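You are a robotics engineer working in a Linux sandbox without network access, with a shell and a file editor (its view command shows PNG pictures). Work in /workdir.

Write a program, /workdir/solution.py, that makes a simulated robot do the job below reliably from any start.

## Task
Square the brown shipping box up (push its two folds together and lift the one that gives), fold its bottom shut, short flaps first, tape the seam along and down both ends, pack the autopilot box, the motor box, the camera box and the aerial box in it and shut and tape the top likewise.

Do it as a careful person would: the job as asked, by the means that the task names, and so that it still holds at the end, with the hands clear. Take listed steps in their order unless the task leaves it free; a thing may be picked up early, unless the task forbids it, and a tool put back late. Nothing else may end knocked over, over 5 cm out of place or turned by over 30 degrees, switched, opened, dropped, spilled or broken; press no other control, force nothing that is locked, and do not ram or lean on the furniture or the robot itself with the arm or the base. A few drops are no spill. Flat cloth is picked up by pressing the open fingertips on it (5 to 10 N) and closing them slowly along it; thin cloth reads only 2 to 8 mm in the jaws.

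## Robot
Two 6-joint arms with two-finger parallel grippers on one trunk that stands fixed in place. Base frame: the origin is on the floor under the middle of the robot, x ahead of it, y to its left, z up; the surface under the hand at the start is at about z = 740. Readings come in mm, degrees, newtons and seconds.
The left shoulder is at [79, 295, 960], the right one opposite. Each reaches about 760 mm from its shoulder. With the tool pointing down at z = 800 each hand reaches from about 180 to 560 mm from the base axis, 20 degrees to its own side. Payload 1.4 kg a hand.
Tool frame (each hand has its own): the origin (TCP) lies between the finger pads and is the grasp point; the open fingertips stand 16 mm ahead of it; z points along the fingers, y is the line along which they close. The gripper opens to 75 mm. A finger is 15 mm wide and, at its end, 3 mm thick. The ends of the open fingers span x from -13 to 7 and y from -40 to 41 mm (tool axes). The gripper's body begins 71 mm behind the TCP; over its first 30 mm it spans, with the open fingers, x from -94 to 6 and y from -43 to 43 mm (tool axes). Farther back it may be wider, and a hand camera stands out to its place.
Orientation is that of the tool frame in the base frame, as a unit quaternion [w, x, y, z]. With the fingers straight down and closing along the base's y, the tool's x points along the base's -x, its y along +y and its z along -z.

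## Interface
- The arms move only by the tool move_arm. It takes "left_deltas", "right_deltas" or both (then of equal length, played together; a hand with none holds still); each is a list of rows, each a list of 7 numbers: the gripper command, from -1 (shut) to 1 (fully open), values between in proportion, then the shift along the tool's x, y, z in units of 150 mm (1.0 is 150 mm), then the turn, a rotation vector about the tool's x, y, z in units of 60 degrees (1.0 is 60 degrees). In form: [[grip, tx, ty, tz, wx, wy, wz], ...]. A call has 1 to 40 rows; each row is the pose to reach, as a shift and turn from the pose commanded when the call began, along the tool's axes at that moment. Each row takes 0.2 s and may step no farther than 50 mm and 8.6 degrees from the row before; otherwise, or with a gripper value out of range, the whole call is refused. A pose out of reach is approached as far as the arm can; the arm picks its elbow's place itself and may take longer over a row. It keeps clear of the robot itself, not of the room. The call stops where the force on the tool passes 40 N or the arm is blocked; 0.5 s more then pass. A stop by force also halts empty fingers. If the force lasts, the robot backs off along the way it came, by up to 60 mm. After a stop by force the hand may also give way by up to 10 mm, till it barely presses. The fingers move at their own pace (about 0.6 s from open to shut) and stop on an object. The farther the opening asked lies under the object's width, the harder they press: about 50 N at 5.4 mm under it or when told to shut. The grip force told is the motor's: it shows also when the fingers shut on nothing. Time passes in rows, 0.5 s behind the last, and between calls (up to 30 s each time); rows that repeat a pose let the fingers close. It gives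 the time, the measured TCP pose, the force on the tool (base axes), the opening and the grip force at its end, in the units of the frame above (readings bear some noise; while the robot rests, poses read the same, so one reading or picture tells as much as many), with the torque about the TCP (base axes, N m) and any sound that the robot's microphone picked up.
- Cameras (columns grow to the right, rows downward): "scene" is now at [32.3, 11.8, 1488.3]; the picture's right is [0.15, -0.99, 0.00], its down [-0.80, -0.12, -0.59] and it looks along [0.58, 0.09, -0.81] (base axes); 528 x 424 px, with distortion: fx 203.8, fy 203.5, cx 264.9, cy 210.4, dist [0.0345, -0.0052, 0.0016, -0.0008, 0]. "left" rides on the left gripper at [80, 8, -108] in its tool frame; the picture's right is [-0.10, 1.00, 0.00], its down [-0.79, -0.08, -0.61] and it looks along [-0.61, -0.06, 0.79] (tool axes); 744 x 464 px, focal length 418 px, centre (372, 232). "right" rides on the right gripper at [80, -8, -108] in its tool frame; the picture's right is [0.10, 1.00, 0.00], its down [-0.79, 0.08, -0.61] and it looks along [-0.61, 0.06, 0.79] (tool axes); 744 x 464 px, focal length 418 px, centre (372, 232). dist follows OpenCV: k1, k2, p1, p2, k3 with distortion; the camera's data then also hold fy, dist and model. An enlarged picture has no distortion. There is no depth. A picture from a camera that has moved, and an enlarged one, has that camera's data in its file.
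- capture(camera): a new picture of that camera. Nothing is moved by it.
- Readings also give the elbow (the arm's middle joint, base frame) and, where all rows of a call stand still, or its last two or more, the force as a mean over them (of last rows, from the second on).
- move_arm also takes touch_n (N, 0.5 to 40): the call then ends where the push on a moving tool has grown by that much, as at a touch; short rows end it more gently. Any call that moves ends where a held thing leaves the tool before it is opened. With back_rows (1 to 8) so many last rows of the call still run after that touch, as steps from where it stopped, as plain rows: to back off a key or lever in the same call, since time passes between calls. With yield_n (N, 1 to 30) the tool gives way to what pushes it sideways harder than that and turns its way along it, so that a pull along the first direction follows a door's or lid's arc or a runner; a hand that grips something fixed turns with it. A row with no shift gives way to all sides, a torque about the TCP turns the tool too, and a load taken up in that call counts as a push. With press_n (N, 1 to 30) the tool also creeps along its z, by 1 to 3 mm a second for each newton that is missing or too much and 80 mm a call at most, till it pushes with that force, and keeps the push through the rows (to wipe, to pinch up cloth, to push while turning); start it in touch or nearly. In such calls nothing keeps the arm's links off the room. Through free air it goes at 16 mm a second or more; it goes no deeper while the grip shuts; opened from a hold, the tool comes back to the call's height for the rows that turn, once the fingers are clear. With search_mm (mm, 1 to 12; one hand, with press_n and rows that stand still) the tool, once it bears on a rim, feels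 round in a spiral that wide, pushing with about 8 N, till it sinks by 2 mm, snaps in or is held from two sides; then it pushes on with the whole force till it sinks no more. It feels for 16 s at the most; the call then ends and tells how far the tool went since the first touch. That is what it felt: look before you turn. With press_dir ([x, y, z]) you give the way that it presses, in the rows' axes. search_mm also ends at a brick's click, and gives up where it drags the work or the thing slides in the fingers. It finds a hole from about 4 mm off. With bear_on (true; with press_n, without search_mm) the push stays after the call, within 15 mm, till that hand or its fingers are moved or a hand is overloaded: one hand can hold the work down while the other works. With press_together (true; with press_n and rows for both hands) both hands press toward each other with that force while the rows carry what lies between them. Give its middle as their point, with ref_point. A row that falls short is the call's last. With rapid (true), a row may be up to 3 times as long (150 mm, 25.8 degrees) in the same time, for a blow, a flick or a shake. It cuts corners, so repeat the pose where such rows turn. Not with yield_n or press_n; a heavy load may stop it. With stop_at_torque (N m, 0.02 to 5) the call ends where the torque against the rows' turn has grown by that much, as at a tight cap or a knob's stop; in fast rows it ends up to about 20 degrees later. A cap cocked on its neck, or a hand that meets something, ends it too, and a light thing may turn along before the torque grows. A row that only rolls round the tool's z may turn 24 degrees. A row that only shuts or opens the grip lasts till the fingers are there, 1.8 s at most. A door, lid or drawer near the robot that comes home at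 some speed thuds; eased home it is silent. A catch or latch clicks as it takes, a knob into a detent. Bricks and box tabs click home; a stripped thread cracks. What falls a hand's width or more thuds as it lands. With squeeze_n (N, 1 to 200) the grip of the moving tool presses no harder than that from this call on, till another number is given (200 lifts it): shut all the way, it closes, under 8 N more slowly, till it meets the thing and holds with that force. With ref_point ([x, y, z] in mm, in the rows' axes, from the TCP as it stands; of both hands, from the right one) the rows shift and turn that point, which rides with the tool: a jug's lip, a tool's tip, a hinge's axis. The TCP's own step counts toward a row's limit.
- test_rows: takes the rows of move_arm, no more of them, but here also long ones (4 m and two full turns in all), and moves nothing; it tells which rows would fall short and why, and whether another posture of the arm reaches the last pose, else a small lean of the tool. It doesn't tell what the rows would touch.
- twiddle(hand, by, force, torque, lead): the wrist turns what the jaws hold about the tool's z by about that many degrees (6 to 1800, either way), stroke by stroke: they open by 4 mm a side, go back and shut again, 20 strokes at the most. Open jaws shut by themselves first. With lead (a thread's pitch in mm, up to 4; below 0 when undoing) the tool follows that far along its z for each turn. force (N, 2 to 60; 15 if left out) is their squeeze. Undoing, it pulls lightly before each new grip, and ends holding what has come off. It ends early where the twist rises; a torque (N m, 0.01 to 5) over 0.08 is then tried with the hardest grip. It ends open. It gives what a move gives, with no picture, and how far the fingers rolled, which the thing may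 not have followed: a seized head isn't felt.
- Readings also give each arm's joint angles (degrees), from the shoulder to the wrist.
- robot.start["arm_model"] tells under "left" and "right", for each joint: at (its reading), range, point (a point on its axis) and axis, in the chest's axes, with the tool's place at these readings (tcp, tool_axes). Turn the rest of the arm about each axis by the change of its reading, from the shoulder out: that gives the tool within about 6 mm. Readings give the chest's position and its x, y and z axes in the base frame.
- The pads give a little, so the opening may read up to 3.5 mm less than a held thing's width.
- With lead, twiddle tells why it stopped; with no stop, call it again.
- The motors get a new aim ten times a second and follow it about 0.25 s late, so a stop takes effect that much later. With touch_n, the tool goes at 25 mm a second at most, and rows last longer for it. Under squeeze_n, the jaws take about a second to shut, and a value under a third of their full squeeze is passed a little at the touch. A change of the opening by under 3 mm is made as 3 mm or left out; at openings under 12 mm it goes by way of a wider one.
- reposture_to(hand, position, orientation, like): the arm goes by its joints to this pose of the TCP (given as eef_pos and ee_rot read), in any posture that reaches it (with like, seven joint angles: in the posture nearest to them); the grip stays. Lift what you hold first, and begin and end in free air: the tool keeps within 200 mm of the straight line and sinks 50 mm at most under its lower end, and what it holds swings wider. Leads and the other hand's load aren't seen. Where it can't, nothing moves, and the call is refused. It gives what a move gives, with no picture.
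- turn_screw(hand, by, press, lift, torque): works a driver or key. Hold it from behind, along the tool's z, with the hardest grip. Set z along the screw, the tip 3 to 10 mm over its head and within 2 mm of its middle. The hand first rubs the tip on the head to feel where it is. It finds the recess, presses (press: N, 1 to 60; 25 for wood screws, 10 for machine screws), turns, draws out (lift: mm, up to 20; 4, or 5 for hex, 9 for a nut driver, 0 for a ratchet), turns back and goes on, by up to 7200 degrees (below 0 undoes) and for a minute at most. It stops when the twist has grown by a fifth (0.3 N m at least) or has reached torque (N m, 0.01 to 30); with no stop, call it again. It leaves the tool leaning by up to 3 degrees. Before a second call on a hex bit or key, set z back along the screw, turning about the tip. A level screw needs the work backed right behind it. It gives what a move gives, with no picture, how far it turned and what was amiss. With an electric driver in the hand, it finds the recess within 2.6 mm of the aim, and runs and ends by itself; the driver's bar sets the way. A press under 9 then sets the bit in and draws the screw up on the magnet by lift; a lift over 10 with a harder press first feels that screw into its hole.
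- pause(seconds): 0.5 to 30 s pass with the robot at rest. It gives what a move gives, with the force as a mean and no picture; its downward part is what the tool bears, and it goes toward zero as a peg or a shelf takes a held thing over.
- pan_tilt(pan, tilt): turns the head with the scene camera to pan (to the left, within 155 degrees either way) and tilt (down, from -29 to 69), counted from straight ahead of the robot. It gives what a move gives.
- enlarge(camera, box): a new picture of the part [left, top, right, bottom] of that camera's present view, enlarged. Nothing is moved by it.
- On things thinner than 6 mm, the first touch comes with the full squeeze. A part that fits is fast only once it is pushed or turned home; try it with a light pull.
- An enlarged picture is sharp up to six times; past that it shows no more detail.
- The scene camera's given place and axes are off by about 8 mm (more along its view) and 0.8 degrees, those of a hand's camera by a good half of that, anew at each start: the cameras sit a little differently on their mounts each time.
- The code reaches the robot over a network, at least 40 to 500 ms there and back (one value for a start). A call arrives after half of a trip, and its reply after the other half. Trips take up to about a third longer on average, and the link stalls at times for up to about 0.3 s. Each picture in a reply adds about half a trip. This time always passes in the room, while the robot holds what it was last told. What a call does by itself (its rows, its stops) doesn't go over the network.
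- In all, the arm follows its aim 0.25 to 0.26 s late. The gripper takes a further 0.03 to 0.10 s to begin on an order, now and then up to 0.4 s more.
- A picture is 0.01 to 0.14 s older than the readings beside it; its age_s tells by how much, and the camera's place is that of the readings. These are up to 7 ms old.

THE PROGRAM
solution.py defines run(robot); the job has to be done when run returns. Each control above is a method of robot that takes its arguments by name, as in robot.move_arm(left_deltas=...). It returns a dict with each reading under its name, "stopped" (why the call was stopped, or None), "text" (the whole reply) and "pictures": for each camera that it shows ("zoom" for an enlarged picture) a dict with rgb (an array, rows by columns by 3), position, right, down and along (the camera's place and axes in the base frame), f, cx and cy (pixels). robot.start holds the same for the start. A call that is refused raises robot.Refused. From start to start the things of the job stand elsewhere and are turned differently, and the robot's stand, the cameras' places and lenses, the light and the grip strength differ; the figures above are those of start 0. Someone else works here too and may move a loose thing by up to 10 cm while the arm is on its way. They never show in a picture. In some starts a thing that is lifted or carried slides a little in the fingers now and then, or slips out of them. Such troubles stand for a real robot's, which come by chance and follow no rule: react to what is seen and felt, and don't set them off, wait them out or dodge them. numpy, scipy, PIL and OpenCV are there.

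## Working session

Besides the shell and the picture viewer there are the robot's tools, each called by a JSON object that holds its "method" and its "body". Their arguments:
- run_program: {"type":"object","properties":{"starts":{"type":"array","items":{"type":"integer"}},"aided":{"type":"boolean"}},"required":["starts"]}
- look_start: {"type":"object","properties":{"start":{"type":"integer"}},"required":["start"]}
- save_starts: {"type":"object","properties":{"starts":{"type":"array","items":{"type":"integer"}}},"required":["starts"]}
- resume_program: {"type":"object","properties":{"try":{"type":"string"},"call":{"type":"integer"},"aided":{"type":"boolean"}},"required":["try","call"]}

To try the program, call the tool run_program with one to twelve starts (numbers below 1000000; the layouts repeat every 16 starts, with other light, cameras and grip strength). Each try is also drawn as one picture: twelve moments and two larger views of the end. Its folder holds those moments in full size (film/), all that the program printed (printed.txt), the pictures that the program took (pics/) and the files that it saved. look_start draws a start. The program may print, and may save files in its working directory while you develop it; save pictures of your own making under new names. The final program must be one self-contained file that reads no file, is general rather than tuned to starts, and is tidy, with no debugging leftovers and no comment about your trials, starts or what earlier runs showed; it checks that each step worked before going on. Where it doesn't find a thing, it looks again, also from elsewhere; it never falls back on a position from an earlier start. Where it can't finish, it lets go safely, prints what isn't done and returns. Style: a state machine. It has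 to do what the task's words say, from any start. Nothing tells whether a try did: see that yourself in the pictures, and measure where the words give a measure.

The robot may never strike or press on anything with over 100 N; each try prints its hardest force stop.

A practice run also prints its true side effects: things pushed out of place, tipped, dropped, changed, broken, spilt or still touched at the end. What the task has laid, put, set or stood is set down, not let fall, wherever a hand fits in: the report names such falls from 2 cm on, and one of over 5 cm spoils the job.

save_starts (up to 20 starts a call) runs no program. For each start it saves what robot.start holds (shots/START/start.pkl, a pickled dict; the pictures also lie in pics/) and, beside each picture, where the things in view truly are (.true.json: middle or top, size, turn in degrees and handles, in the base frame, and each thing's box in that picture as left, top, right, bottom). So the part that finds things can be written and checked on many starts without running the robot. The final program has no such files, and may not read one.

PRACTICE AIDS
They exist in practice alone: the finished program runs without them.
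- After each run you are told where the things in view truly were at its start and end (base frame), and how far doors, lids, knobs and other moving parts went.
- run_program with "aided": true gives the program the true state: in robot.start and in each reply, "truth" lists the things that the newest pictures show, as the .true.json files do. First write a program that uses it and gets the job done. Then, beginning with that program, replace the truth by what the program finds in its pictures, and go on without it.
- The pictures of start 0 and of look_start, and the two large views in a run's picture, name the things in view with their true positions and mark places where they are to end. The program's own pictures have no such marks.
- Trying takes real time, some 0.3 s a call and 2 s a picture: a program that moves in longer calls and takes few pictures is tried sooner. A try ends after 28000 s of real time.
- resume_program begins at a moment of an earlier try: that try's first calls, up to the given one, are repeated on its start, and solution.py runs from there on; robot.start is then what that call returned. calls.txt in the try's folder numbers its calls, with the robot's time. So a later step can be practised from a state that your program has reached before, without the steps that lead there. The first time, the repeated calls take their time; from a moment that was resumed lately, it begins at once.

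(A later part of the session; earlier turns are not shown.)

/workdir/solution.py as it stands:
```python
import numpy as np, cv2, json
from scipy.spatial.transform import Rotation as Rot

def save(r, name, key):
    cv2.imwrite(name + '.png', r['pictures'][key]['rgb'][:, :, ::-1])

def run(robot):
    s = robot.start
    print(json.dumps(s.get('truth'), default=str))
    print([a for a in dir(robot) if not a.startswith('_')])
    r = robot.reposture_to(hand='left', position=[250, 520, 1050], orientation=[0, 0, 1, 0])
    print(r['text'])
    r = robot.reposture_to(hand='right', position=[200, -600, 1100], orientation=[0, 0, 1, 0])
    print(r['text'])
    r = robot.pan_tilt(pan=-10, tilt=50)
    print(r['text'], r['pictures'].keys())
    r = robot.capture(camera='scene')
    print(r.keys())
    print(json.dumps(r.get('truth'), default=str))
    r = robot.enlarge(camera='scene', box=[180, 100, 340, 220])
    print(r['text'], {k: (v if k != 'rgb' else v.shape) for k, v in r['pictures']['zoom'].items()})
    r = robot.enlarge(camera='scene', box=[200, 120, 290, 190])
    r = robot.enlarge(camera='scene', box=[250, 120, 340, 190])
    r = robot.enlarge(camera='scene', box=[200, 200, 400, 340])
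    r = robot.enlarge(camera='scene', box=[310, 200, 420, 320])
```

```bash
cd /workdir; cat > dev/base.py <<'EOF'
import numpy as np
import cv2
from scipy.spatial.transform import Rotation as Rot

SIDE = {'left': 1.0, 'right': -1.0}
LIMITS = np.array([[-148, 173], [-88, 118], [2, 175], [-88, 88], [2, 178], [-118, 118]], float)
UP = np.array([0.0, 0.0, 1.0])


def unit(v):
    v = np.asarray(v, float)
    return v / np.linalg.norm(v)


def turn(axis, deg):
    return Rot.from_rotvec(unit(axis) * np.radians(deg)).as_matrix()


def rz(deg):
    return turn(UP, deg)


def ry(deg):
    return turn((0, 1, 0), deg)


def rx(deg):
    return turn((1, 0, 0), deg)


def frame(z, x):
    z = unit(z)
    x = unit(np.asarray(x, float) - z * np.dot(x, z))
    return np.column_stack([x, np.cross(z, x), z])


def quat_to_mat(q):
    return Rot.from_quat([q[1], q[2], q[3], q[0]]).as_matrix()


def mat_to_quat(m):
    x, y, z, w = Rot.from_matrix(m).as_quat()
    return [float(w), float(x), float(y), float(z)]


TOOL0 = np.array([[0, 0, 1.0], [0, 1, 0], [-1, 0, 0]])


def fk(hand, q):
    s = SIDE[hand]
    R = rz(-s * q[0])
    sh = np.array([60, 300 * s, 960.0]) + R @ [20, 0, 0]
    R = R @ ry(q[1])
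    el = sh + R @ [0, 0, 264]
    R = R @ ry(q[2] - 90)
    w4 = el + R @ [245, 0, 60]
    R = R @ ry(q[3])
    w5 = w4 + R @ [74, 0, 0]
    R = R @ rz(s * (q[4] - 90)) @ rx(-s * q[5]) @ TOOL0
    return w5 + R @ [44, 0, 166.3], R, (sh, el, w4, w5)


def ik(hand, p, R):
    s = SIDE[hand]
    w = np.asarray(p, float) - R @ [44, 0, 166.3] - [60, 300 * s, 960]
    phi = np.degrees(np.arctan2(w[1], w[0]))
    L = rz(-phi) @ R @ TOOL0.T
    psi = np.degrees(np.arcsin(np.clip(L[1, 0], -1, 1)))
    th = np.degrees(np.arctan2(-L[2, 0], L[0, 0]))
    if th < -120:
        th += 360
    M = rz(-psi) @ ry(-th) @ L
    roll = np.degrees(np.arctan2(M[2, 1], M[1, 1]))
    r = np.hypot(w[0], w[1]) - 20 - 74 * np.cos(np.radians(th))
    z = w[2] + 74 * np.sin(np.radians(th))
    a, b, d = 264.0, np.hypot(245, 60), np.hypot(r, z)
    over = max(0.0, d - (a + b - 0.01))
    d = min(max(d, 15.0), a + b - 0.01)
    bend = 180 - np.degrees(np.arccos((a * a + b * b - d * d) / (2 * a * b)))
    q2 = np.degrees(np.arctan2(r, z)) - np.degrees(np.arccos((a * a + d * d - b * b) / (2 * a * d)))
    q3 = bend + np.degrees(np.arctan2(60, 245))
    q = np.array([-s * phi, q2, q3, th - q2 - q3 + 90, 90 + s * psi, -s * roll])
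    margin = min(np.min(np.minimum(q - LIMITS[:, 0], LIMITS[:, 1] - q)), bend - 10 - over)
    return q, margin
EOF
cat > dev/t1.py <<'EOF'
import sys; sys.path.insert(0,'dev')
from base import *
import pickle
np.set_printoptions(precision=2, suppress=True, linewidth=150)
for i in [0,1,5,6]:
  s=pickle.load(open(f'shots/{i}/start.pkl','rb'))
  for h in SIDE:
    q=np.delete(s[h+'_joint angles'],2)
    p,R,_=fk(h,q); print(p, s[h+'_eef_pos'], np.array(mat_to_quat(R)), s[h+'_ee_rot'])
    print(q, ik(h,p,R))
for _ in range(1000):
    q=np.random.uniform([-90,0,30,-80,10,-110],[90,80,150,80,170,110])
    for h in SIDE:
        p,R,_=fk(h,q); q2,m=ik(h,p,R)
        if abs(q2-q).max()>1e-3: p2,R2,_=fk(h,q2); assert abs(p2-p).max()<1e-3 and abs(R2-R).max()<1e-5
D=frame([0,0,-1],[-1,0,0])
for z in [760,800,850,900,950,1000,1050]:
    print(z,[ (x,int(ik('left',[x,300,z],D)[1])) for x in range(150,650,50)])
EOF
python3 dev/t1.py
```

```text
[364.79 206.21 952.38] [364.7, 206.3, 952.4] [-0.  0.  1.  0.] [0.0, 0.0, 1.0, 0.003]
[15.2 19.9 87.4 72.8 90.3 15.1] (array([15.2, 19.9, 87.4, 72.8, 90.3, 15.1]), np.float64(15.200000000000017))
[320.78 -89.63 952.7 ] [320.7, -89.4, 952.8] [-0.   -0.    1.    0.01] [0.0, -0.001, 1.0, 0.005]
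[34.4 21.6 85.  73.1 89.5 34.3] (array([34.4, 21.6, 85. , 73.1, 89.5, 34.3]), np.float64(14.900000000000034))
[308.55 370.33 950.87] [308.6, 370.3, 950.7] [-0.01 -0.    1.    0.  ] [-0.007, 0.0, 1.0, 0.003]
[-13.2   7.3 103.6  69.8  90.6 -13.1] (array([-13.2,   7.3, 103.6,  69.8,  90.6, -13.1]), np.float64(18.200000000000017))
[ 309.49 -286.54  978.66] [309.5, -286.4, 978.8] [ 0. -0.  1.  0.] [0.001, -0.001, 1.0, 0.003]
[  2.4   4.6 100.1  75.2  89.6   2.4] (array([  2.4,   4.6, 100.1,  75.2,  89.6,   2.4]), np.float64(12.800000000000026))
[333.59 514.4  955.5 ] [333.8, 514.3, 955.6] [ 0.   -0.    1.    0.01] [0.001, -0.004, 1.0, 0.007]
[-33.8  24.4  80.4  74.7  90.6 -33.4] (array([-33.8,  24.4,  80.4,  74.7,  90.6, -33.4]), np.float64(13.300000000000011))
[ 305.99 -133.34  953.75] [305.7, -133.7, 953.8] [ 0.   -0.    1.    0.01] [0.002, -0.001, 1.0, 0.004]
[29.7 13.4 95.5 70.6 89.6 29.6] (array([29.7, 13.4, 95.5, 70.6, 89.6, 29.6]), np.float64(17.400000000000034))
[ 259.77   76.06 1010.46] [260.0, 76.2, 1010.5] [-0.  0.  1. -0.] [-0.003, 0.002, 1.0, -0.004]
[42.3 13.4 82.7 83.9 89.4 42. ] (array([42.3, 13.4, 82.7, 83.9, 89.4, 42. ]), np.float64(4.099999999999994))
[ 362.82 -300.51  953.39] [362.8, -300.3, 953.6] [ 0.   -0.01  1.    0.  ] [0.004, -0.005, 1.0, 0.004]
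[-0.2 16.2 92.  71.4 89.6 -0.8] (array([-0.2, 16.2, 92. , 71.4, 89.6, -0.8]), np.float64(16.59999999999995))
760 [(150, 8), (200, 19), (250, 31), (300, 43), (350, 56), (400, 51), (450, 43), (500, 32), (550, -4), (600, -58)]
800 [(150, 12), (200, 22), (250, 33), (300, 45), (350, 50), (400, 44), (450, 36), (500, 26), (550, -13), (600, -62)]
850 [(150, 20), (200, 29), (250, 39), (300, 42), (350, 39), (400, 34), (450, 27), (500, 17), (550, -23), (600, -71)]
900 [(150, 22), (200, 28), (250, 30), (300, 30), (350, 28), (400, 24), (450, 17), (500, 6), (550, -37), (600, -85)]
950 [(150, 10), (200, 16), (250, 18), (300, 19), (350, 17), (400, 13), (450, 6), (500, -14), (550, -56), (600, -102)]
1000 [(150, 0), (200, 4), (250, 7), (300, 7), (350, 6), (400, 1), (450, -7), (500, -35), (550, -78), (600, -122)]
1050 [(150, -10), (200, -6), (250, -3), (300, -3), (350, -5), (400, -12), (450, -26), (500, -62), (550, -104), (600, -146)]
```

```bash
cd /workdir; cat > dev/e1.py <<'EOF'

import json
def run(robot):
    def go(h, q):
        p, R, _ = fk(h, q)
        r = robot.reposture_to(hand=h, position=p.tolist(), orientation=mat_to_quat(R))
        print(h, p, r[h+'_eef_pos'], r[h+'_joint angles'], r['clock'])
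    go('left', [-60, -10, 110, 70, 90, 0])
    go('right', [-85, -10, 110, 70, 90, 0])
    r = robot.pan_tilt(pan=-15, tilt=50)
    print(r['text'], r['pictures'].keys())
    r = robot.capture(camera='scene')
    print(r.keys())
    r = robot.enlarge(camera='scene', box=[180, 100, 340, 220])
    print(r['text'], {k: (v if k != 'rgb' else v.shape) for k, v in r['pictures']['zoom'].items()})
    r = robot.enlarge(camera='scene', box=[180, 110, 270, 190])
    r = robot.enlarge(camera='scene', box=[240, 110, 330, 190])
    r = robot.enlarge(camera='scene', box=[200, 180, 400, 320])
    r = robot.enlarge(camera='scene', box=[300, 180, 420, 320])
EOF
cat dev/base.py dev/e1.py > solution.py
```

```text
(no output)
```

{"method": "run_program", "body": {"starts": [10]}}

```text
start 10: the program ran to its end; ended at 5 s after 9 calls; force stops 0; side effects: none; picture: runs/003_start10/film.png
truly, at the start (base frame, mm): autopilot box middle [303.0, 138.0, 755.0], turned -158.0 degrees; brown shipping box inside top [340.0, -159.0, 818.0], turned -5.0 degrees; motor box middle [379.0, 233.0, 760.0], turned -9.0 degrees; camera box middle [422.0, 124.0, 757.0], turned -176.0 degrees; aerial box middle [539.0, 126.0, 755.0], turned 7.0 degrees; brown shipping box left bottom flap middle [301.0, -196.0, 748.0], turned to 0.0 degrees (shut 90.0, open 0.0); brown shipping box left wall middle [309.0, -111.0, 748.0], turned to 2.0 degrees (shut 90.0, open 0.0); brown shipping box front bottom flap middle [336.0, -203.0, 742.0], turned to 0.0 degrees (shut 90.0, open 0.0); brown shipping box left top flap middle [317.0, -26.0, 748.0], turned to 0.0 degrees (shut 90.0, open 0.0); brown shipping box front top flap middle [352.0, -26.0, 742.0], turned to 0.0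 degrees (shut 90.0, open 0.0); brown shipping box back bottom flap middle [485.0, -217.0, 751.0], turned to 0.0 degrees (shut 90.0, open 0.0); brown shipping box back wall middle [493.0, -128.0, 751.0], turned to 178.0 degrees (shut 90.0, open 0.0); brown shipping box back top flap middle [502.0, -40.0, 751.0], turned to 0.0 degrees (shut 90.0, open 0.0); red tape gun middle [414.0, -470.0, 769.0], turned -10.0 degrees
truly, at the end (base frame, mm): brown shipping box middle [344.0, -114.0, 742.0], turned -5.0 degrees; autopilot box middle [303.0, 138.0, 755.0], turned -158.0 degrees; brown shipping box inside top [340.0, -159.0, 818.0], turned -5.0 degrees; motor box middle [379.0, 233.0, 760.0], turned -9.0 degrees; camera box middle [422.0, 124.0, 757.0], turned -176.0 degrees; aerial box middle [539.0, 126.0, 755.0], turned 7.0 degrees; red tape gun middle [414.0, -470.0, 769.0], turned -10.0 degrees
truly, parts that move: brown shipping box left bottom flap turns from 90 (shut) to 0 (open) degrees: 0 at the start, 0 to 0 on the way, 0 at the end; brown shipping box left wall turns from 90 (shut) to 0 (open) degrees: 2 at the start, 2 to 2 on the way, 2 at the end; brown shipping box front bottom flap turns from 90 (shut) to 0 (open) degrees: 0 at the start, 0 to 0 on the way, 0 at the end; brown shipping box left top flap turns from 90 (shut) to 0 (open) degrees: 0 at the start, 0 to 0 on the way, 0 at the end; brown shipping box front top flap turns from 90 (shut) to 0 (open) degrees: 0 at the start, 0 to 0 on the way, 0 at the end; brown shipping box back bottom flap turns from 90 (shut) to 0 (open) degrees: 0 at the start, 0 to 0 on the way, 0 at the end; brown shipping box back wall turns from 90 (shut) to 0 (open) degrees: 178 at the start, 178 to 178 on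 the way, 178 at the end; brown shipping box back top flap turns from 90 (shut) to 0 (open) degrees: 0 at the start, 0 to 0 on the way, 0 at the end
left [172.1248936  494.20601251 992.24408558] [171.6, 496.0, 991.7] [-59.9, -9.6, 0.0, 109.7, 70.0, 90.6, -0.1] 1.2
right [  79.54465676 -523.39644906  992.24408558] [79.1, -524.9, 991.9] [-85.0, -9.5, 0.0, 109.7, 70.0, 90.2, 0.1] 3.2
clock: 4.6
left_eef_pos: [171.6, 495.8, 991.7]
left_ee_rot: [0.072, -0.496, 0.864, 0.047]
left_contact_force: [2.0, 1.0, 0.0]
left_torque: [0.03, 0.04, -0.02]
left_grip_width: 74.9
left_grasp_force: 0.0
left_joint angles: [-59.9, -9.6, 0.0, 109.7, 70.0, 90.6, -0.1]
left_elbow: [48.1, 279.1, 1219.9]
right_eef_pos: [79.2, -524.9, 991.9]
right_ee_rot: [0.062, 0.673, 0.735, -0.059]
right_contact_force: [0.1, -0.8, 0.3]
right_torque: [-0.02, 0.01, -0.04]
right_grip_width: 74.9
right_grasp_force: 0.0
right_joint angles: [-85.0, -9.6, 0.0, 109.7, 70.0, 90.2, 0.1]
right_elbow: [58.0, -276.0, 1220.0]
chest position: [-0.1, -0.0, 960.2]
chest axes: [[1.0, 0.0, 0.0], [0.0, 1.0, 0.0], [0.0, 0.0, 1.0]]
head pan, tilt: [-14.9, 50.1] dict_keys([])
dict_keys(['stopped', 'text', 'taken', 'pictures'])
3.32 times; it has an f, cx and cy of its own {'position': array([  34.9,  -21.5, 1494. ]), 'right': array([-0.2575, -0.9663,  0.    ]), 'down': array([-0.7408,  0.1975, -0.642 ]), 'along': array([ 0.6204, -0.1653, -0.7667]), 'f': 659.4, 'cx': 279.6, 'cy': 378.4, 'age_s': 0.11, 'rgb': (425, 528, 3)}
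```

```bash
cd /workdir; ls runs/003_start10/pics; cat runs/003_start10/calls.txt; python3 -c "
import cv2,glob,numpy as np
fs=sorted(glob.glob('runs/003_start10/pics/*.png'))
ims=[cv2.imread(f) for f in fs]
print([(f[-16:],i.shape) for f,i in zip(fs,ims)])
ims=[i for f,i in zip(fs,ims) if '000_' not in f]
T=[]
for i in ims:
    c=np.zeros((530,530,3),np.uint8); c[:i.shape[0],:i.shape[1]]=i[:530,:530]; T.append(c)
cv2.imwrite('mont.png',np.vstack([np.hstack(T[:3]),np.hstack(T[3:6])]))
"
```

```text
000_left.json
000_left.png
000_right.json
000_right.png
000_scene.json
000_scene.png
004_scene.json
004_scene.png
005_zoom.json
005_zoom.png
006_zoom.json
006_zoom.png
007_zoom.json
007_zoom.png
008_zoom.json
008_zoom.png
009_zoom.json
009_zoom.png
1 1.2 s reposture_to
2 3.2 s reposture_to
3 4.6 s pan_tilt
4 4.7 s capture
5 4.8 s enlarge
6 4.9 s enlarge
7 5.1 s enlarge
8 5.2 s enlarge
9 5.3 s enlarge
[('ics/000_left.png', (464, 744, 3)), ('cs/000_right.png', (464, 744, 3)), ('cs/000_scene.png', (424, 528, 3)), ('cs/004_scene.png', (424, 528, 3)), ('ics/005_zoom.png', (425, 528, 3)), ('ics/006_zoom.png', (425, 528, 3)), ('ics/007_zoom.png', (425, 528, 3)), ('ics/008_zoom.png', (425, 528, 3)), ('ics/009_zoom.png', (425, 528, 3))]
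```

View /workdir/mont.png

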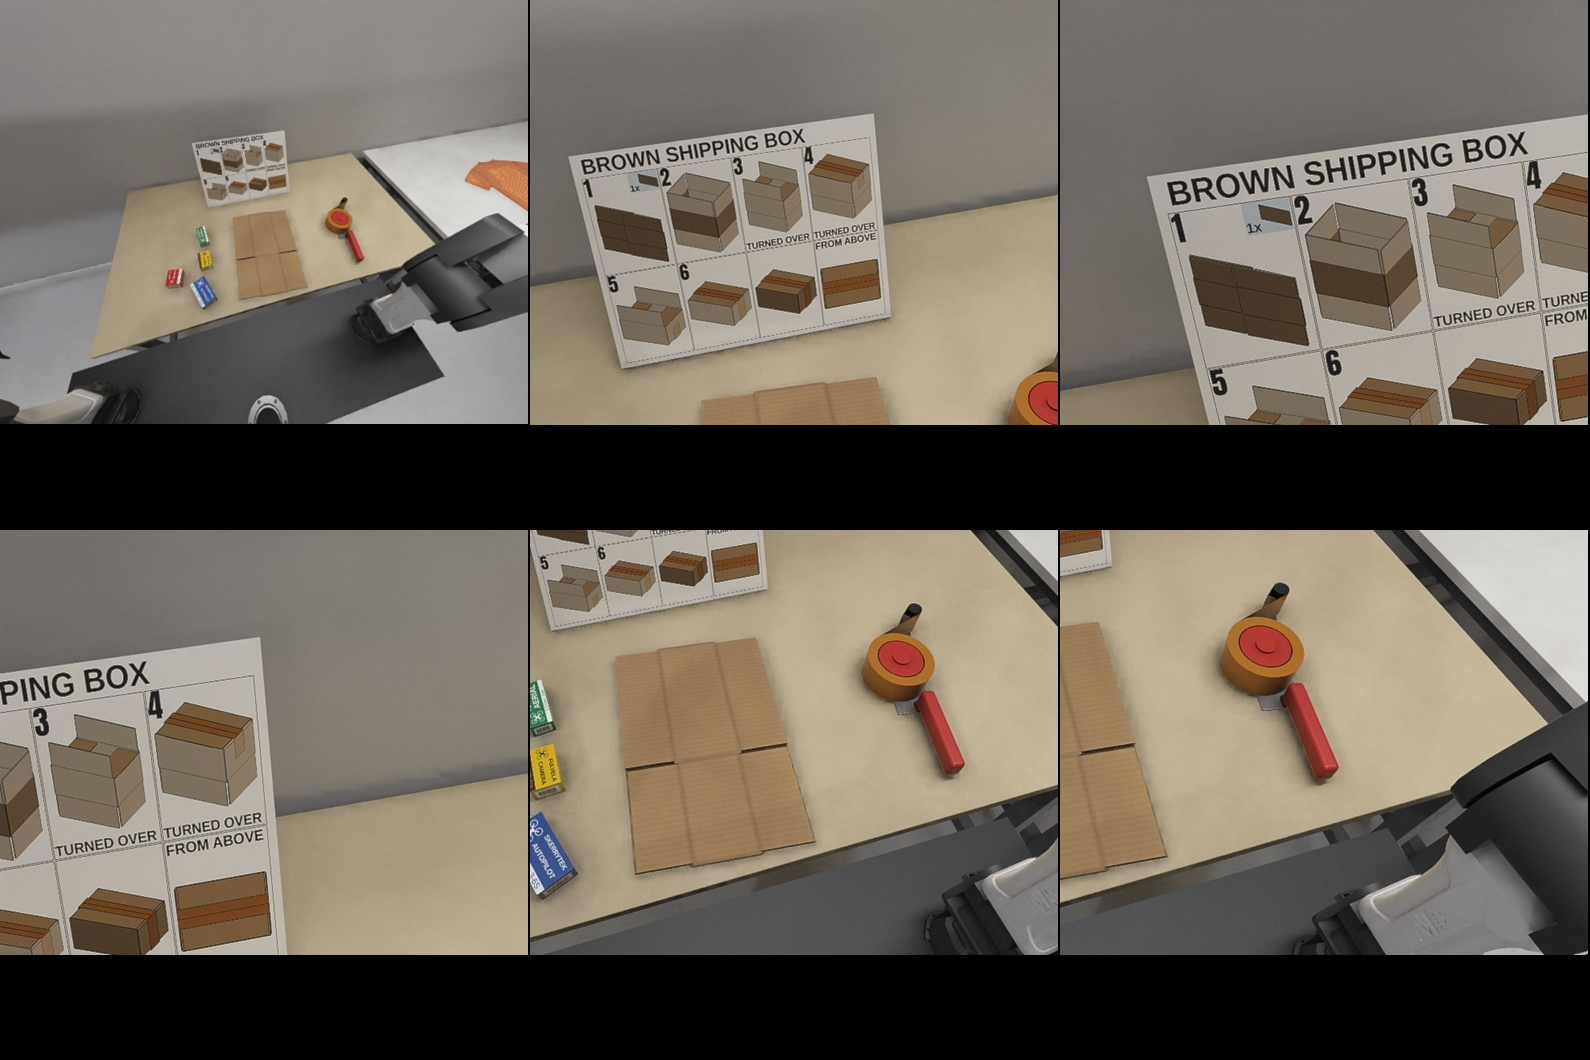

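```bash
cd /workdir; cat > dev/mont.py <<'EOF'
import cv2,glob,numpy as np,sys
# usage: mont.py cols width out files...
cols=int(sys.argv[1]); W=int(sys.argv[2]); fs=sys.argv[3:]
ims=[cv2.imread(f) for f in fs]
ims=[cv2.resize(i,(W,int(i.shape[0]*W/i.shape[1])),interpolation=cv2.INTER_AREA if W<i.shape[1] else cv2.INTER_CUBIC) for i in ims]
H=max(i.shape[0] for i in ims)
T=[]
for f,i in zip(fs,ims):
    c=np.zeros((H,W,3),np.uint8); c[:i.shape[0]]=i
    cv2.putText(c,f.split('/')[-1][:-4],(3,14),0,0.45,(0,0,255),1); T.append(c)
while len(T)%cols: T.append(np.zeros_like(T[0]))
cv2.imwrite('/workdir/mont.png',np.vstack([np.hstack(T[i:i+cols]) for i in range(0,len(T),cols)]))
EOF
cat > dev/e1.py <<'EOF'

import json
def run(robot):
    def go(h, q):
        p, R, _ = fk(h, q)
        r = robot.reposture_to(hand=h, position=p.tolist(), orientation=mat_to_quat(R))
    def gop(h, p, R):
        print(ik(h,p,R))
        r = robot.reposture_to(hand=h, position=list(map(float,p)), orientation=mat_to_quat(R))
    def look(h, target, dist, along, down):
        # camera axes in the tool frame
        s = -SIDE[h]
        C = frame([-0.61, 0.06*s, 0.79], [0.1*s, 1, 0])
        a = unit(along)
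        W = frame(a, np.cross(down, a))
        R = W @ C.T
        p = np.array(target) - a*dist - R @ [80, -8*s, -108]
        gop(h, p, R)
    go('left', [-60, -10, 110, 70, 90, 0])
    gop('right', [400,-470,900], frame([0,0,-1],[-1,0,0]))
    robot.capture(camera='right')
    gop('right', [460,-490,860], frame([0,0,-1],[-1,0,0]))
    robot.capture(camera='right')
    robot.enlarge(camera='right', box=[250,60,500,260])
    gop('right', [440,-400,860], frame([0,-0.3,-1],[0,1,0]))
    robot.capture(camera='right')
    gop('right', [500,-400,820], frame([0.2,-0.5,-1],[0,1,0]))
    robot.capture(camera='right')
    robot.enlarge(camera='right', box=[250,60,500,260])
    gop('right', [440,-400,920], frame([0,-0.3,-1],[0,1,0]))
    gop('right', [450,-560,880], frame([0.2,0.2,-1],[0,-1,0]))
    robot.capture(camera='right')
    gop('right', [490,-580,830], frame([0.3,0.3,-1],[-0.4,-1,0]))
    robot.capture(camera='right')
    gop('right', [450,-560,920], frame([0.2,0.2,-1],[0,-1,0]))
    go('right', [-85, -10, 110, 70, 90, 0])
    r = robot.pan_tilt(pan=-15, tilt=50)
    r = robot.enlarge(camera='scene', box=[315, 190, 375, 240])
    r = robot.enlarge(camera='scene', box=[235, 135, 295, 200])
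    r = robot.enlarge(camera='scene', box=[195, 160, 255, 210])
EOF
cat dev/base.py dev/e1.py > solution.py; python3 - <<'EOF'
import sys; sys.path.insert(0,'/workdir')
import solution
class R:
    def __getattr__(s,n): return lambda **k: None
solution.run(R())
EOF
```

```text
(array([-23.87937136,  34.72606142,  77.39561506,  67.87832352,
        90.        , -23.87937136]), np.float64(20.121676479518754))
(array([-23.16743457,  53.18144508,  54.65114002,  72.1674149 ,
        90.        , -23.16743457]), np.float64(15.83258510417177))
(array([-13.94515896,  29.16267486,  94.24243784,  52.45971655,
       106.19330148,  75.46631539]), np.float64(35.54028344570664))
(array([ -9.25368044,  34.79588248,  97.39334131,  32.28547304,
       113.96509472,  80.06336163]), np.float64(37.9366383661727))
(array([-13.94515896,  26.04870602,  84.87360232,  64.94252091,
       106.19330148,  75.46631539]), np.float64(23.057479091592256))
(array([ -34.92641404,   38.09051531,   76.07222017,   63.00498983,
         74.45650612, -125.64189988]), np.float64(-7.641899879374435))
(array([ -35.85431132,   54.76794759,   58.07023785,   63.30392469,
         67.31890632, -105.04453443]), np.float64(12.95546556757047))
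(array([ -34.92641404,   36.99608824,   68.72204777,   71.4495893 ,
         74.45650612, -125.64189988]), np.float64(-7.641899879374435))
```

```bash
cd /workdir; sed -i 's/frame(\[0.2,0.2,-1\],\[0,-1,0\])/frame([0.2,0.2,-1],[-0.4,-1,0])/g' dev/e1.py; cat dev/base.py dev/e1.py > solution.py
```

```text
(no output)
```

{"method": "run_program", "body": {"starts": [10]}}

```text
start 10: the program ran to its end; ended at 15 s after 22 calls; force stops 0; side effects: none; picture: runs/004_start10/film.png
truly, at the start (base frame, mm): autopilot box middle [303.0, 138.0, 755.0], turned -158.0 degrees; brown shipping box inside top [340.0, -159.0, 818.0], turned -5.0 degrees; motor box middle [379.0, 233.0, 760.0], turned -9.0 degrees; camera box middle [422.0, 124.0, 757.0], turned -176.0 degrees; aerial box middle [539.0, 126.0, 755.0], turned 7.0 degrees; brown shipping box left bottom flap middle [301.0, -196.0, 748.0], turned to 0.0 degrees (shut 90.0, open 0.0); brown shipping box left wall middle [309.0, -111.0, 748.0], turned to 2.0 degrees (shut 90.0, open 0.0); brown shipping box front bottom flap middle [336.0, -203.0, 742.0], turned to 0.0 degrees (shut 90.0, open 0.0); brown shipping box left top flap middle [317.0, -26.0, 748.0], turned to 0.0 degrees (shut 90.0, open 0.0); brown shipping box front top flap middle [352.0, -26.0, 742.0], turned to 0.0 degrees (shut 90.0, open 0.0); brown shipping box back bottom flap middle [485.0, -217.0, 751.0], turned to 0.0 degrees (shut 90.0, open 0.0); brown shipping box back wall middle [493.0, -128.0, 751.0], turned to 178.0 degrees (shut 90.0, open 0.0); brown shipping box back top flap middle [502.0, -40.0, 751.0], turned to 0.0 degrees (shut 90.0, open 0.0); red tape gun middle [414.0, -470.0, 769.0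], turned -10.0 degrees
truly, at the end (base frame, mm): autopilot box middle [303.0, 138.0, 755.0], turned -158.0 degrees; brown shipping box inside top [340.0, -159.0, 818.0], turned -5.0 degrees; motor box middle [379.0, 233.0, 760.0], turned -9.0 degrees; camera box middle [422.0, 124.0, 757.0], turned -176.0 degrees; aerial box middle [539.0, 126.0, 755.0], turned 7.0 degrees; red tape gun middle [414.0, -470.0, 769.0], turned -10.0 degrees
truly, parts that move: brown shipping box left bottom flap turns from 90 (shut) to 0 (open) degrees: 0 at the start, 0 to 0 on the way, 0 at the end; brown shipping box left wall turns from 90 (shut) to 0 (open) degrees: 2 at the start, 2 to 2 on the way, 2 at the end; brown shipping box front bottom flap turns from 90 (shut) to 0 (open) degrees: 0 at the start, 0 to 0 on the way, 0 at the end; brown shipping box left top flap turns from 90 (shut) to 0 (open) degrees: 0 at the start, 0 to 0 on the way, 0 at the end; brown shipping box front top flap turns from 90 (shut) to 0 (open) degrees: 0 at the start, 0 to 0 on the way, 0 at the end; brown shipping box back bottom flap turns from 90 (shut) to 0 (open) degrees: 0 at the start, 0 to 0 on the way, 0 at the end; brown shipping box back wall turns from 90 (shut) to 0 (open) degrees: 178 at the start, 178 to 178 on the way, 178 at the end; brown shipping box back top flap turns from 90 (shut) to 0 (open) degrees: 0 at the start, 0 to 0 on the way, 0 at the end
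(array([-23.87937136,  34.72606142,  77.39561506,  67.87832352,
        90.        , -23.87937136]), np.float64(20.121676479518754))
(array([-23.16743457,  53.18144508,  54.65114002,  72.1674149 ,
        90.        , -23.16743457]), np.float64(15.83258510417177))
(array([-13.94515896,  29.16267486,  94.24243784,  52.45971655,
       106.19330148,  75.46631539]), np.float64(35.54028344570664))
(array([ -9.25368044,  34.79588248,  97.39334131,  32.28547304,
       113.96509472,  80.06336163]), np.float64(37.9366383661727))
(array([-13.94515896,  26.04870602,  84.87360232,  64.94252091,
       106.19330148,  75.46631539]), np.float64(23.057479091592256))
(array([ -34.06527135,   41.73433442,   69.34961022,   65.84493215,
         74.5008508 , -102.65468466]), np.float64(15.345315339203438))
(array([ -35.85431132,   54.76794759,   58.07023785,   63.30392469,
         67.31890632, -105.04453443]), np.float64(12.95546556757047))
(array([ -34.06527135,   41.15993037,   61.21598011,   74.55296632,
         74.5008508 , -102.65468466]), np.float64(13.447033682598004))
```

```bash
cd /workdir; python3 dev/mont.py 3 620 $(ls runs/004_start10/pics/*.png | grep -v 000_)
```

```text
(no output)
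```

View /workdir/mont.png

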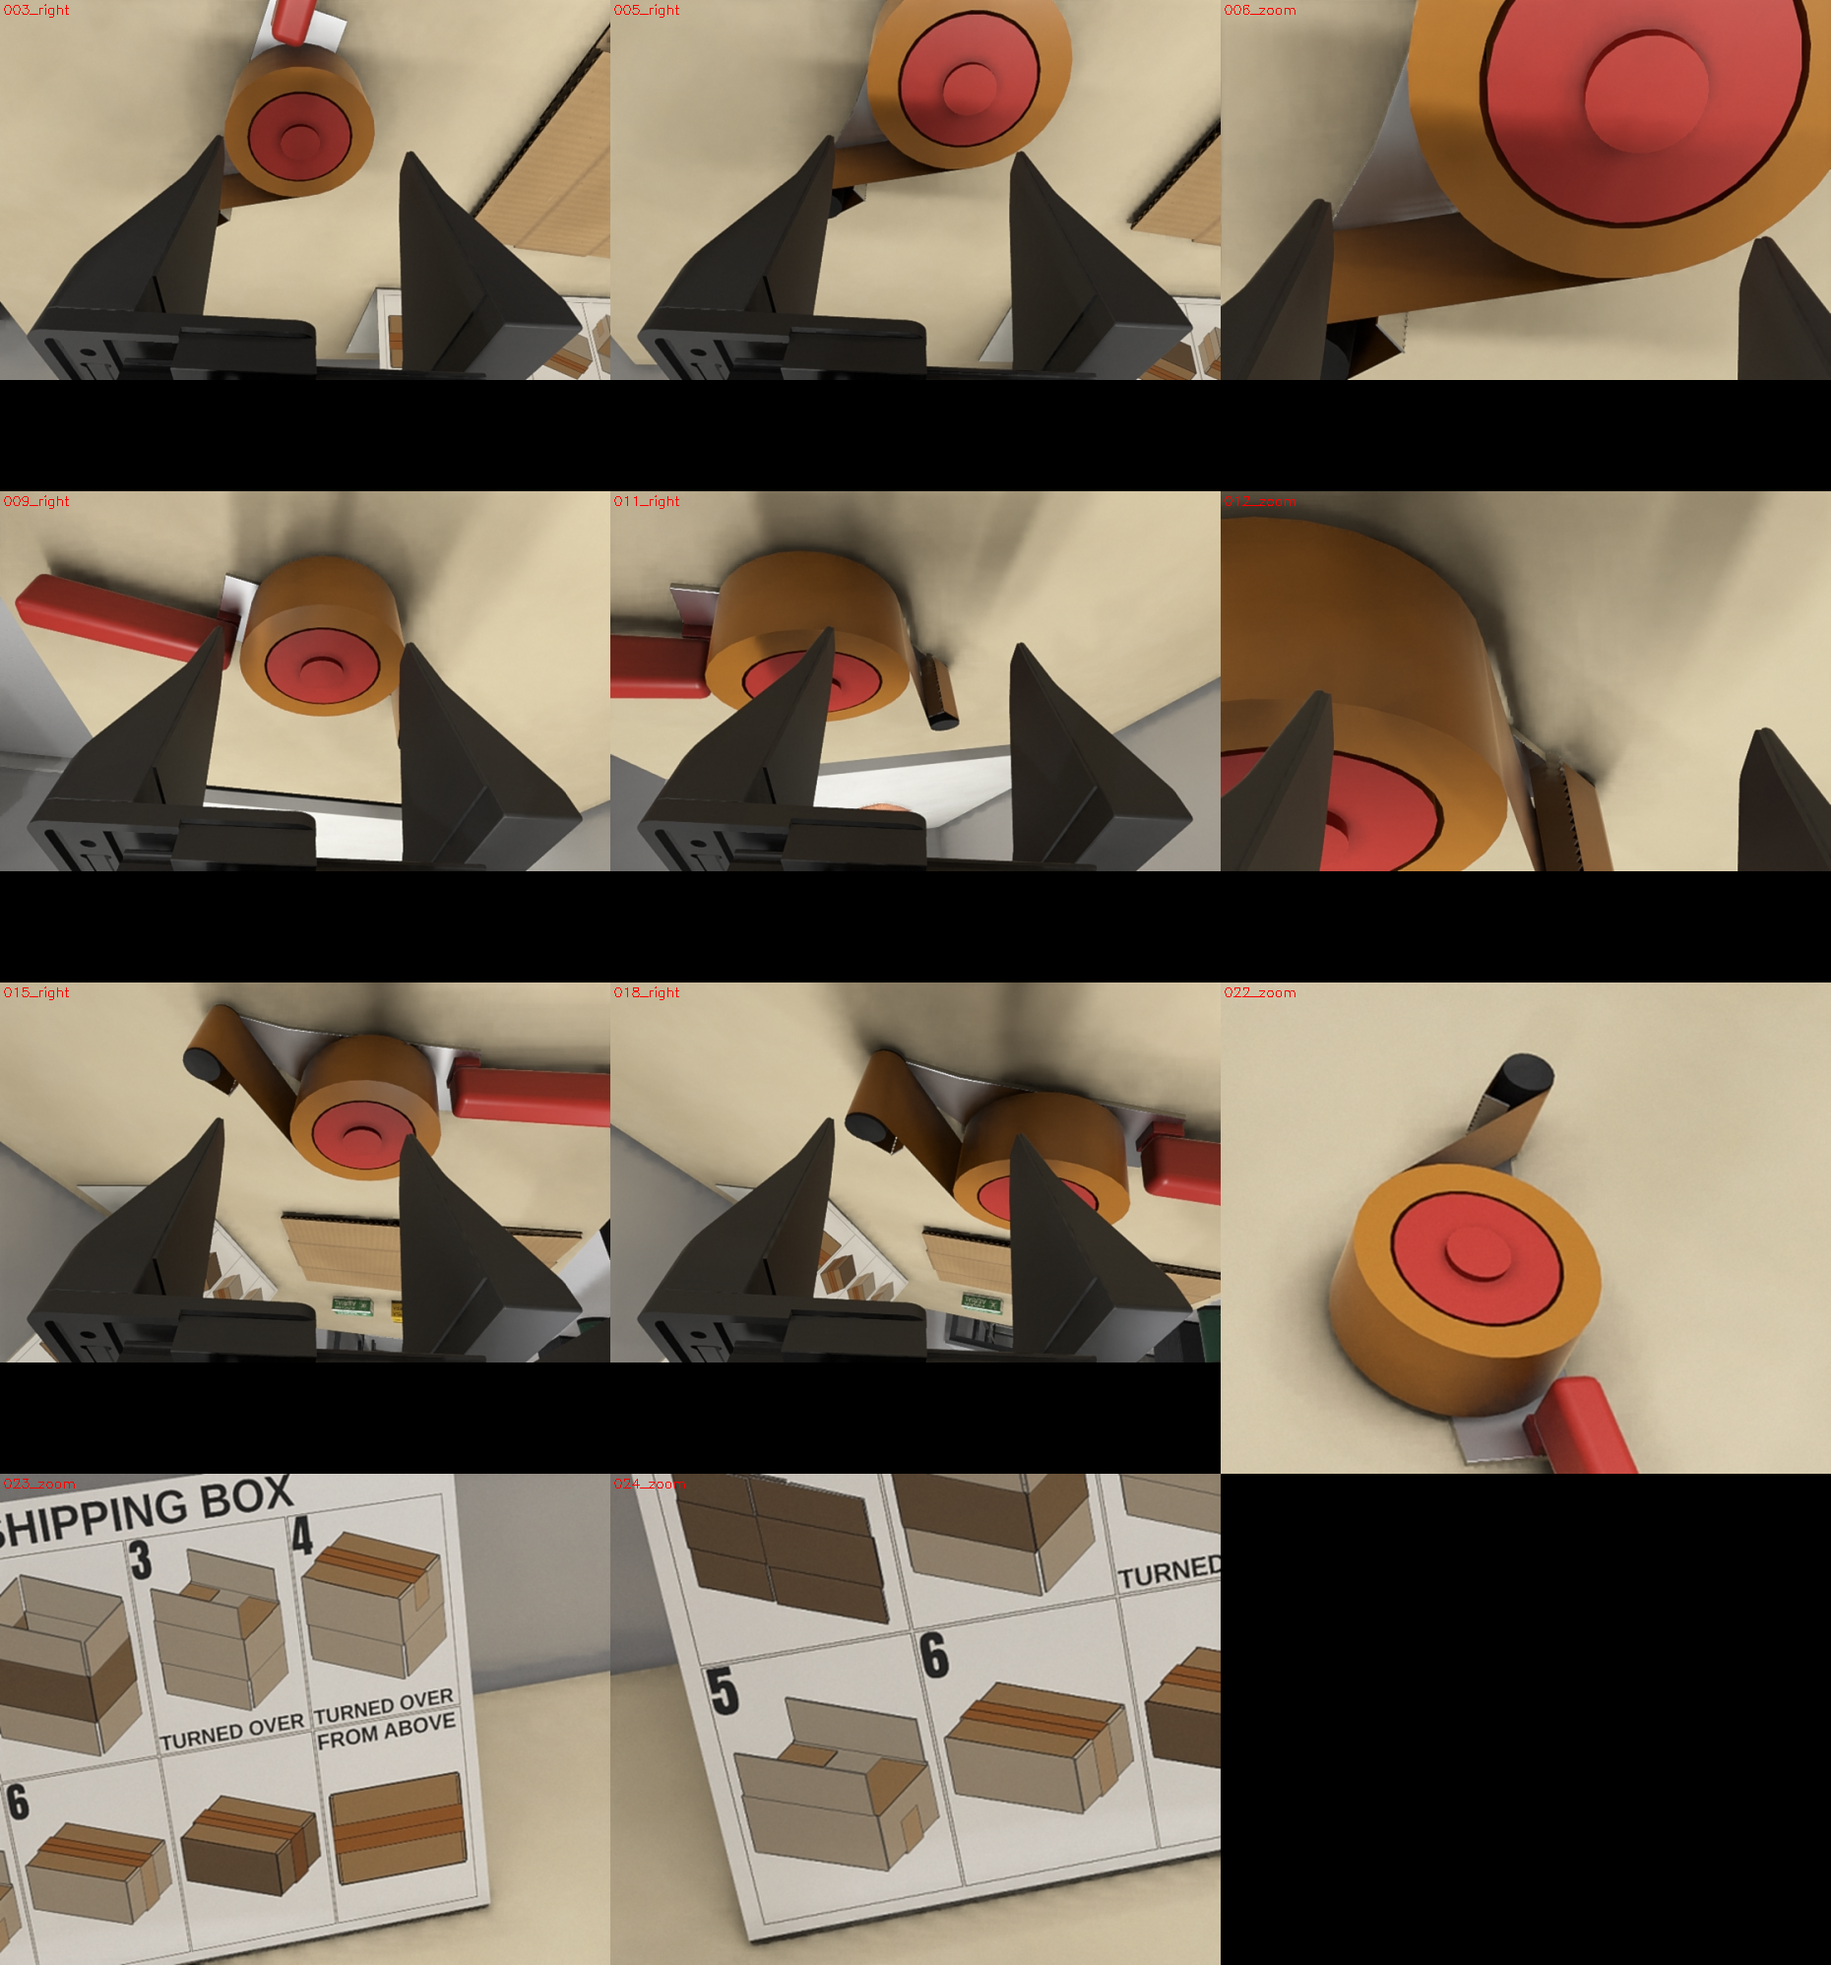

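```bash
cd /workdir; cat > dev/rig.py <<'EOF'


class Hand:
    def __init__(self, name):
        self.name = name
        self.grip = 1.0

    def read(self, reply):
        n = self.name
        self.q = np.delete(np.array(reply[n + '_joint angles'], float), 2)
        self.pos = np.array(reply[n + '_eef_pos'], float)
        self.rot = quat_to_mat(reply[n + '_ee_rot'])
        self.force = np.array(reply[n + '_contact_force'], float)
        self.torque = np.array(reply[n + '_torque'], float)
        self.width = float(reply[n + '_grip_width'])

    def sync(self):
        self.p, self.R = self.pos.copy(), self.rot.copy()


class Rig:
    def __init__(self, robot):
        self.robot = robot
        self.L, self.R = Hand('left'), Hand('right')
        self.hands = (self.L, self.R)
        self.note(robot.start)
        for h in self.hands:
            h.sync()
            h.grip = h.width / 37.5 - 1 if h.width < 70 else 1.0

    def note(self, reply):
        self.reply = reply
        for h in self.hands:
            h.read(reply)
        return reply

    def jump(self, h, p, R):
        self.note(self.robot.reposture_to(hand=h.name, position=[float(v) for v in p], orientation=mat_to_quat(R)))
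        h.p, h.R = np.array(p, float), R.copy()

    def go(self, *legs, step=40.0, **options):
        """Each leg maps hands to (position, rotation, grip); None keeps a value. 'rows' gives its least length."""
        used = [h for h in self.hands if any(h in leg for leg in legs)]
        now = {h: (h.p, h.R, h.grip) for h in used}
        rows = {h: [] for h in used}
        for leg in legs:
            n, to = leg.get('rows', 1), {}
            for h in used:
                given = tuple(leg.get(h, ())) + (None,) * 3
                to[h] = tuple(a if b is None else b for a, b in zip(now[h], given))
                angle = np.degrees(Rot.from_matrix(now[h][1].T @ to[h][1]).magnitude())
                n = max(n, int(np.ceil(np.linalg.norm(to[h][0] - now[h][0]) / leg.get('step', step))), int(np.ceil(angle / 8.0)))
                if ik(h.name, to[h][0], to[h][1])[1] < 0:
                    print('REACH', h.name, np.round(to[h][0]), np.round(ik(h.name, to[h][0], to[h][1])[0]))
            for h in used:
                (p0, R0, _), (p1, R1, g) = now[h], to[h]
                w = Rot.from_matrix(R0.T @ R1).as_rotvec()
                rows[h] += [(p0 + (np.asarray(p1, float) - p0) * k / n, R0 @ Rot.from_rotvec(w * k / n).as_matrix(), g) for k in range(1, n + 1)]
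                now[h] = rows[h][-1]
        for i in range(0, len(rows[used[0]]), 40):
            args = {}
            for h in used:
                args[h.name + '_deltas'] = [[float(g), *(h.R.T @ (p - h.p) / 150).tolist(), *(np.degrees(Rot.from_matrix(h.R.T @ R).as_rotvec()) / 60).tolist()]
                                            for p, R, g in rows[h][i:i + 40]]
            reply = self.note(self.robot.move_arm(**args, **options))
            for h in used:
                h.p, h.R, h.grip = rows[h][i:i + 40][-1]
            if reply['stopped']:
                for h in used:
                    h.sync()
                return reply['stopped']
        return None
EOF
cat > dev/dbg.py <<'EOF'


np.set_printoptions(precision=1, suppress=True, linewidth=170)


def show(rig, tag='', hands='LR'):
    s = '%s t=%.1f' % (tag, rig.reply['clock'])
    for k, h in zip('LR', rig.hands):
        if k in hands:
            s += ' | %s %s e%s F%s w%.0f' % (k, h.pos, h.pos - h.p, h.force, h.width)
    if rig.reply['stopped']:
        s += ' STOP ' + str(rig.reply['stopped'])[:150]
    print(s)


def truth(reply, full=False):
    T = {t['name'].replace('brown shipping box', 'B').replace(' flap', '').replace(' bottom', '_b').replace(' top', '_t'): t for t in reply.get('truth', [])}
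    s = '   '
    for n, t in T.items():
        if 'now' in t:
            s += '%s=%.0f ' % (n[2:], t['now'])
        elif n in ('B', 'B inside') or full:
            s += '%s%s y%s t%s; ' % (n, t.get('centre', t.get('top')), t.get('yaw'), t.get('tilt'))
    print(s)
    return T
EOF
cat > dev/e1.py <<'EOF'

def run(robot):
    rig = Rig(robot); L, R = rig.hands
    robot.pan_tilt(pan=0, tilt=55)
    rig.go({L: ([330, 250, 950], frame([0,0,-1],[-1,0,0])), R: ([330,-200,950], frame([0,0,-1],[-1,0,0]))})
    print(rig.reply['text'], rig.reply['pictures'].keys(), rig.reply.keys())
    rig.go({L: ([330, 60, 1050], frame([0.6,-1,0],[0,0,-1])), R: ([330,-60,1050], frame([0.6,1,0],[-1,0,0]))})
    show(rig)
    robot.enlarge(camera='scene', box=[140, 150, 390, 350])
    robot.enlarge(camera='scene', box=[250, 160, 390, 300])
    robot.enlarge(camera='scene', box=[140, 160, 280, 300])
    rig.go({L: (None,None,-1), R: (None,None,-1), 'rows':4})
    robot.enlarge(camera='scene', box=[250, 160, 390, 300])
    robot.enlarge(camera='scene', box=[140, 160, 280, 300])
    robot.capture(camera='left')
    print(robot.test_rows(left_deltas=[[1,0,0,0.1,0,0,0],[1,0,0,3,0,0,0]]))
EOF
cat > dev/mk.sh <<'EOF'
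#!/bin/bash
cd /workdir; cat dev/base.py dev/rig.py dev/dbg.py "$@" > solution.py; python3 -m py_compile solution.py
EOF
chmod +x dev/mk.sh; dev/mk.sh dev/e1.py
```

```text
(no output)
```

{"method": "run_program", "body": {"starts": [3]}}

```text
start 3: the program ran to its end; ended at 11 s after 11 calls; force stops 0; side effects: none; picture: runs/005_start3/film.png
truly, at the start (base frame, mm): brown shipping box middle [433.0, -64.0, 742.0], turned -90.0 degrees; autopilot box middle [334.0, 151.0, 755.0], turned 113.0 degrees; brown shipping box inside top [389.0, -64.0, 818.0], turned -90.0 degrees; motor box middle [576.0, 230.0, 760.0], turned 79.0 degrees; camera box middle [478.0, 144.0, 757.0], turned 5.0 degrees; aerial box middle [615.0, 132.0, 755.0], turned -86.0 degrees; brown shipping box front bottom flap middle [344.0, -64.0, 742.0], turned to 0.0 degrees (shut 90.0, open 0.0); brown shipping box left bottom flap middle [348.0, -29.0, 748.0], turned to 0.0 degrees (shut 90.0, open 0.0); brown shipping box back bottom flap middle [344.0, -214.0, 751.0], turned to 0.0 degrees (shut 90.0, open 0.0); brown shipping box left wall middle [433.0, -29.0, 748.0], turned to 2.0 degrees (shut 90.0, open 0.0); brown shipping box back wall middle [433.0, -214.0, 751.0], turned to 178.0 degrees (shut 90.0, open 0.0); brown shipping box left top flap middle [518.0, -29.0, 748.0], turned to 0.0 degrees (shut 90.0, open 0.0); brown shipping box front top flap middle [522.0, -64.0, 742.0], turned to 0.0 degrees (shut 90.0, open 0.0); brown shipping box back top flap middle [522.0, -214.0, 751.0], turned to 0.0 degrees (shut 90.0, open 0.0)
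truly, at the end (base frame, mm): brown shipping box middle [433.0, -64.0, 742.0], turned -90.0 degrees; autopilot box middle [334.0, 151.0, 755.0], turned 113.0 degrees; brown shipping box inside top [389.0, -64.0, 818.0], turned -90.0 degrees; motor box middle [576.0, 230.0, 760.0], turned 79.0 degrees; camera box middle [478.0, 144.0, 757.0], turned 5.0 degrees; aerial box middle [615.0, 132.0, 755.0], turned -86.0 degrees; brown shipping box left bottom flap middle [348.0, -29.0, 748.0], turned to 0.0 degrees (shut 90.0, open 0.0); brown shipping box front bottom flap middle [344.0, -64.0, 742.0], turned to 0.0 degrees (shut 90.0, open 0.0); brown shipping box left wall middle [433.0, -29.0, 748.0], turned to 2.0 degrees (shut 90.0, open 0.0); brown shipping box back bottom flap middle [344.0, -214.0, 751.0], turned to 0.0 degrees (shut 90.0, open 0.0); brown shipping box left top flap middle [518.0, -29.0, 748.0], turned to 0.0 degrees (shut 90.0, open 0.0); brown shipping box back wall middle [433.0, -214.0, 751.0], turned to 178.0 degrees (shut 90.0, open 0.0); brown shipping box front top flap middle [522.0, -64.0, 742.0], turned to 0.0 degrees (shut 90.0, open 0.0); brown shipping box back top flap middle [522.0, -214.0, 751.0], turned to 0.0 degrees (shut 90.0, open 0.0)
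truly, parts that move: brown shipping box front bottom flap turns from 90 (shut) to 0 (open) degrees: 0 at the start, 0 to 0 on the way, 0 at the end; brown shipping box left bottom flap turns from 90 (shut) to 0 (open) degrees: 0 at the start, 0 to 0 on the way, 0 at the end; brown shipping box back bottom flap turns from 90 (shut) to 0 (open) degrees: 0 at the start, 0 to 0 on the way, 0 at the end; brown shipping box left wall turns from 90 (shut) to 0 (open) degrees: 2 at the start, 2 to 2 on the way, 2 at the end; brown shipping box back wall turns from 90 (shut) to 0 (open) degrees: 178 at the start, 178 to 178 on the way, 178 at the end; brown shipping box left top flap turns from 90 (shut) to 0 (open) degrees: 0 at the start, 0 to 0 on the way, 0 at the end; brown shipping box front top flap turns from 90 (shut) to 0 (open) degrees: 0 at the start, 0 to 0 on the way, 0 at the end; brown shipping box back top flap turns from 90 (shut) to 0 (open) degrees: 0 at the start, 0 to 0 on the way, 0 at the end
clock: 2.6
left_eef_pos: [332.0, 249.3, 947.8]
left_ee_rot: [-0.004, -0.001, 1.0, 0.004]
left_contact_force: [4.1, -1.4, 0.8]
left_torque: [0.01, 0.02, 0.06]
left_grip_width: 75.0
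left_grasp_force: 0.0
left_joint angles: [9.3, 11.2, 0.0, 99.6, 69.6, 90.3, 9.3]
left_elbow: [130.1, 288.0, 1219.0]
right_eef_pos: [330.4, -200.1, 949.1]
right_ee_rot: [-0.004, 0.002, 1.0, -0.004]
right_contact_force: [2.7, 1.2, 1.7]
right_torque: [-0.01, 0.04, 0.0]
right_grip_width: 75.0
right_grasp_force: 0.0
right_joint angles: [17.8, 13.5, 0.0, 96.6, 70.5, 90.4, 18.0]
right_elbow: [138.1, -275.2, 1217.1]
left joints allow a turn about the tool's z of: [130.0, -110.0]
right joints allow a turn about the tool's z of: [100.0, -140.0]
chest position: [0.1, -0.1, 960.0]
chest axes: [[1.0, 0.0, 0.0], [0.0, 1.0, 0.0], [0.0, 0.0, 1.0]]
head pan, tilt: [0.0, 55.1] dict_keys([]) dict_keys(['stopped', 'text', 'clock', 'left_eef_pos', 'left_ee_rot', 'left_contact_force', 'left_torque', 'left_grip_width', 'left_grasp_force', 'left_joint angles', 'left_elbow', 'right_eef_pos', 'right_ee_rot', 'right_contact_force', 'right_torque', 'right_grip_width', 'right_grasp_force', 'right_joint angles', 'right_elbow', "left joints allow a turn about the tool's z of", "right joints allow a turn about the tool's z of", 'chest position', 'chest axes', 'head pan, tilt', 'pictures'])
 t=6.1 | L [ 332.5   61.3 1053.9] e[2.5 1.3 3.9] F[-1.   0.4  2.8] w75 | R [ 330.8  -61.6 1052.6] e[ 0.8 -1.6  2.6] F[0.7 0.1 1.6] w75
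{'stopped': None, 'text': 'left hand would fall short: row 2 (row 2: the arm is stretched; short by 46.0 mm and 0.0 degrees; no clear posture reaches the last pose from here)', 'left hand would fall short': 'row 2 (row 2: the arm is stretched; short by 46.0 mm and 0.0 degrees; no clear posture reaches the last pose from here)', 'pictures': {}}
```

```bash
cd /workdir; python3 dev/mont.py 3 560 $(ls runs/005_start3/pics/*.png | grep -v 000_ | head -9); ls runs/005_start3/pics/*.png
```

```text
runs/005_start3/pics/000_left.png
runs/005_start3/pics/000_right.png
runs/005_start3/pics/000_scene.png
runs/005_start3/pics/005_zoom.png
runs/005_start3/pics/006_zoom.png
runs/005_start3/pics/007_zoom.png
runs/005_start3/pics/009_zoom.png
runs/005_start3/pics/010_zoom.png
runs/005_start3/pics/011_left.png
```

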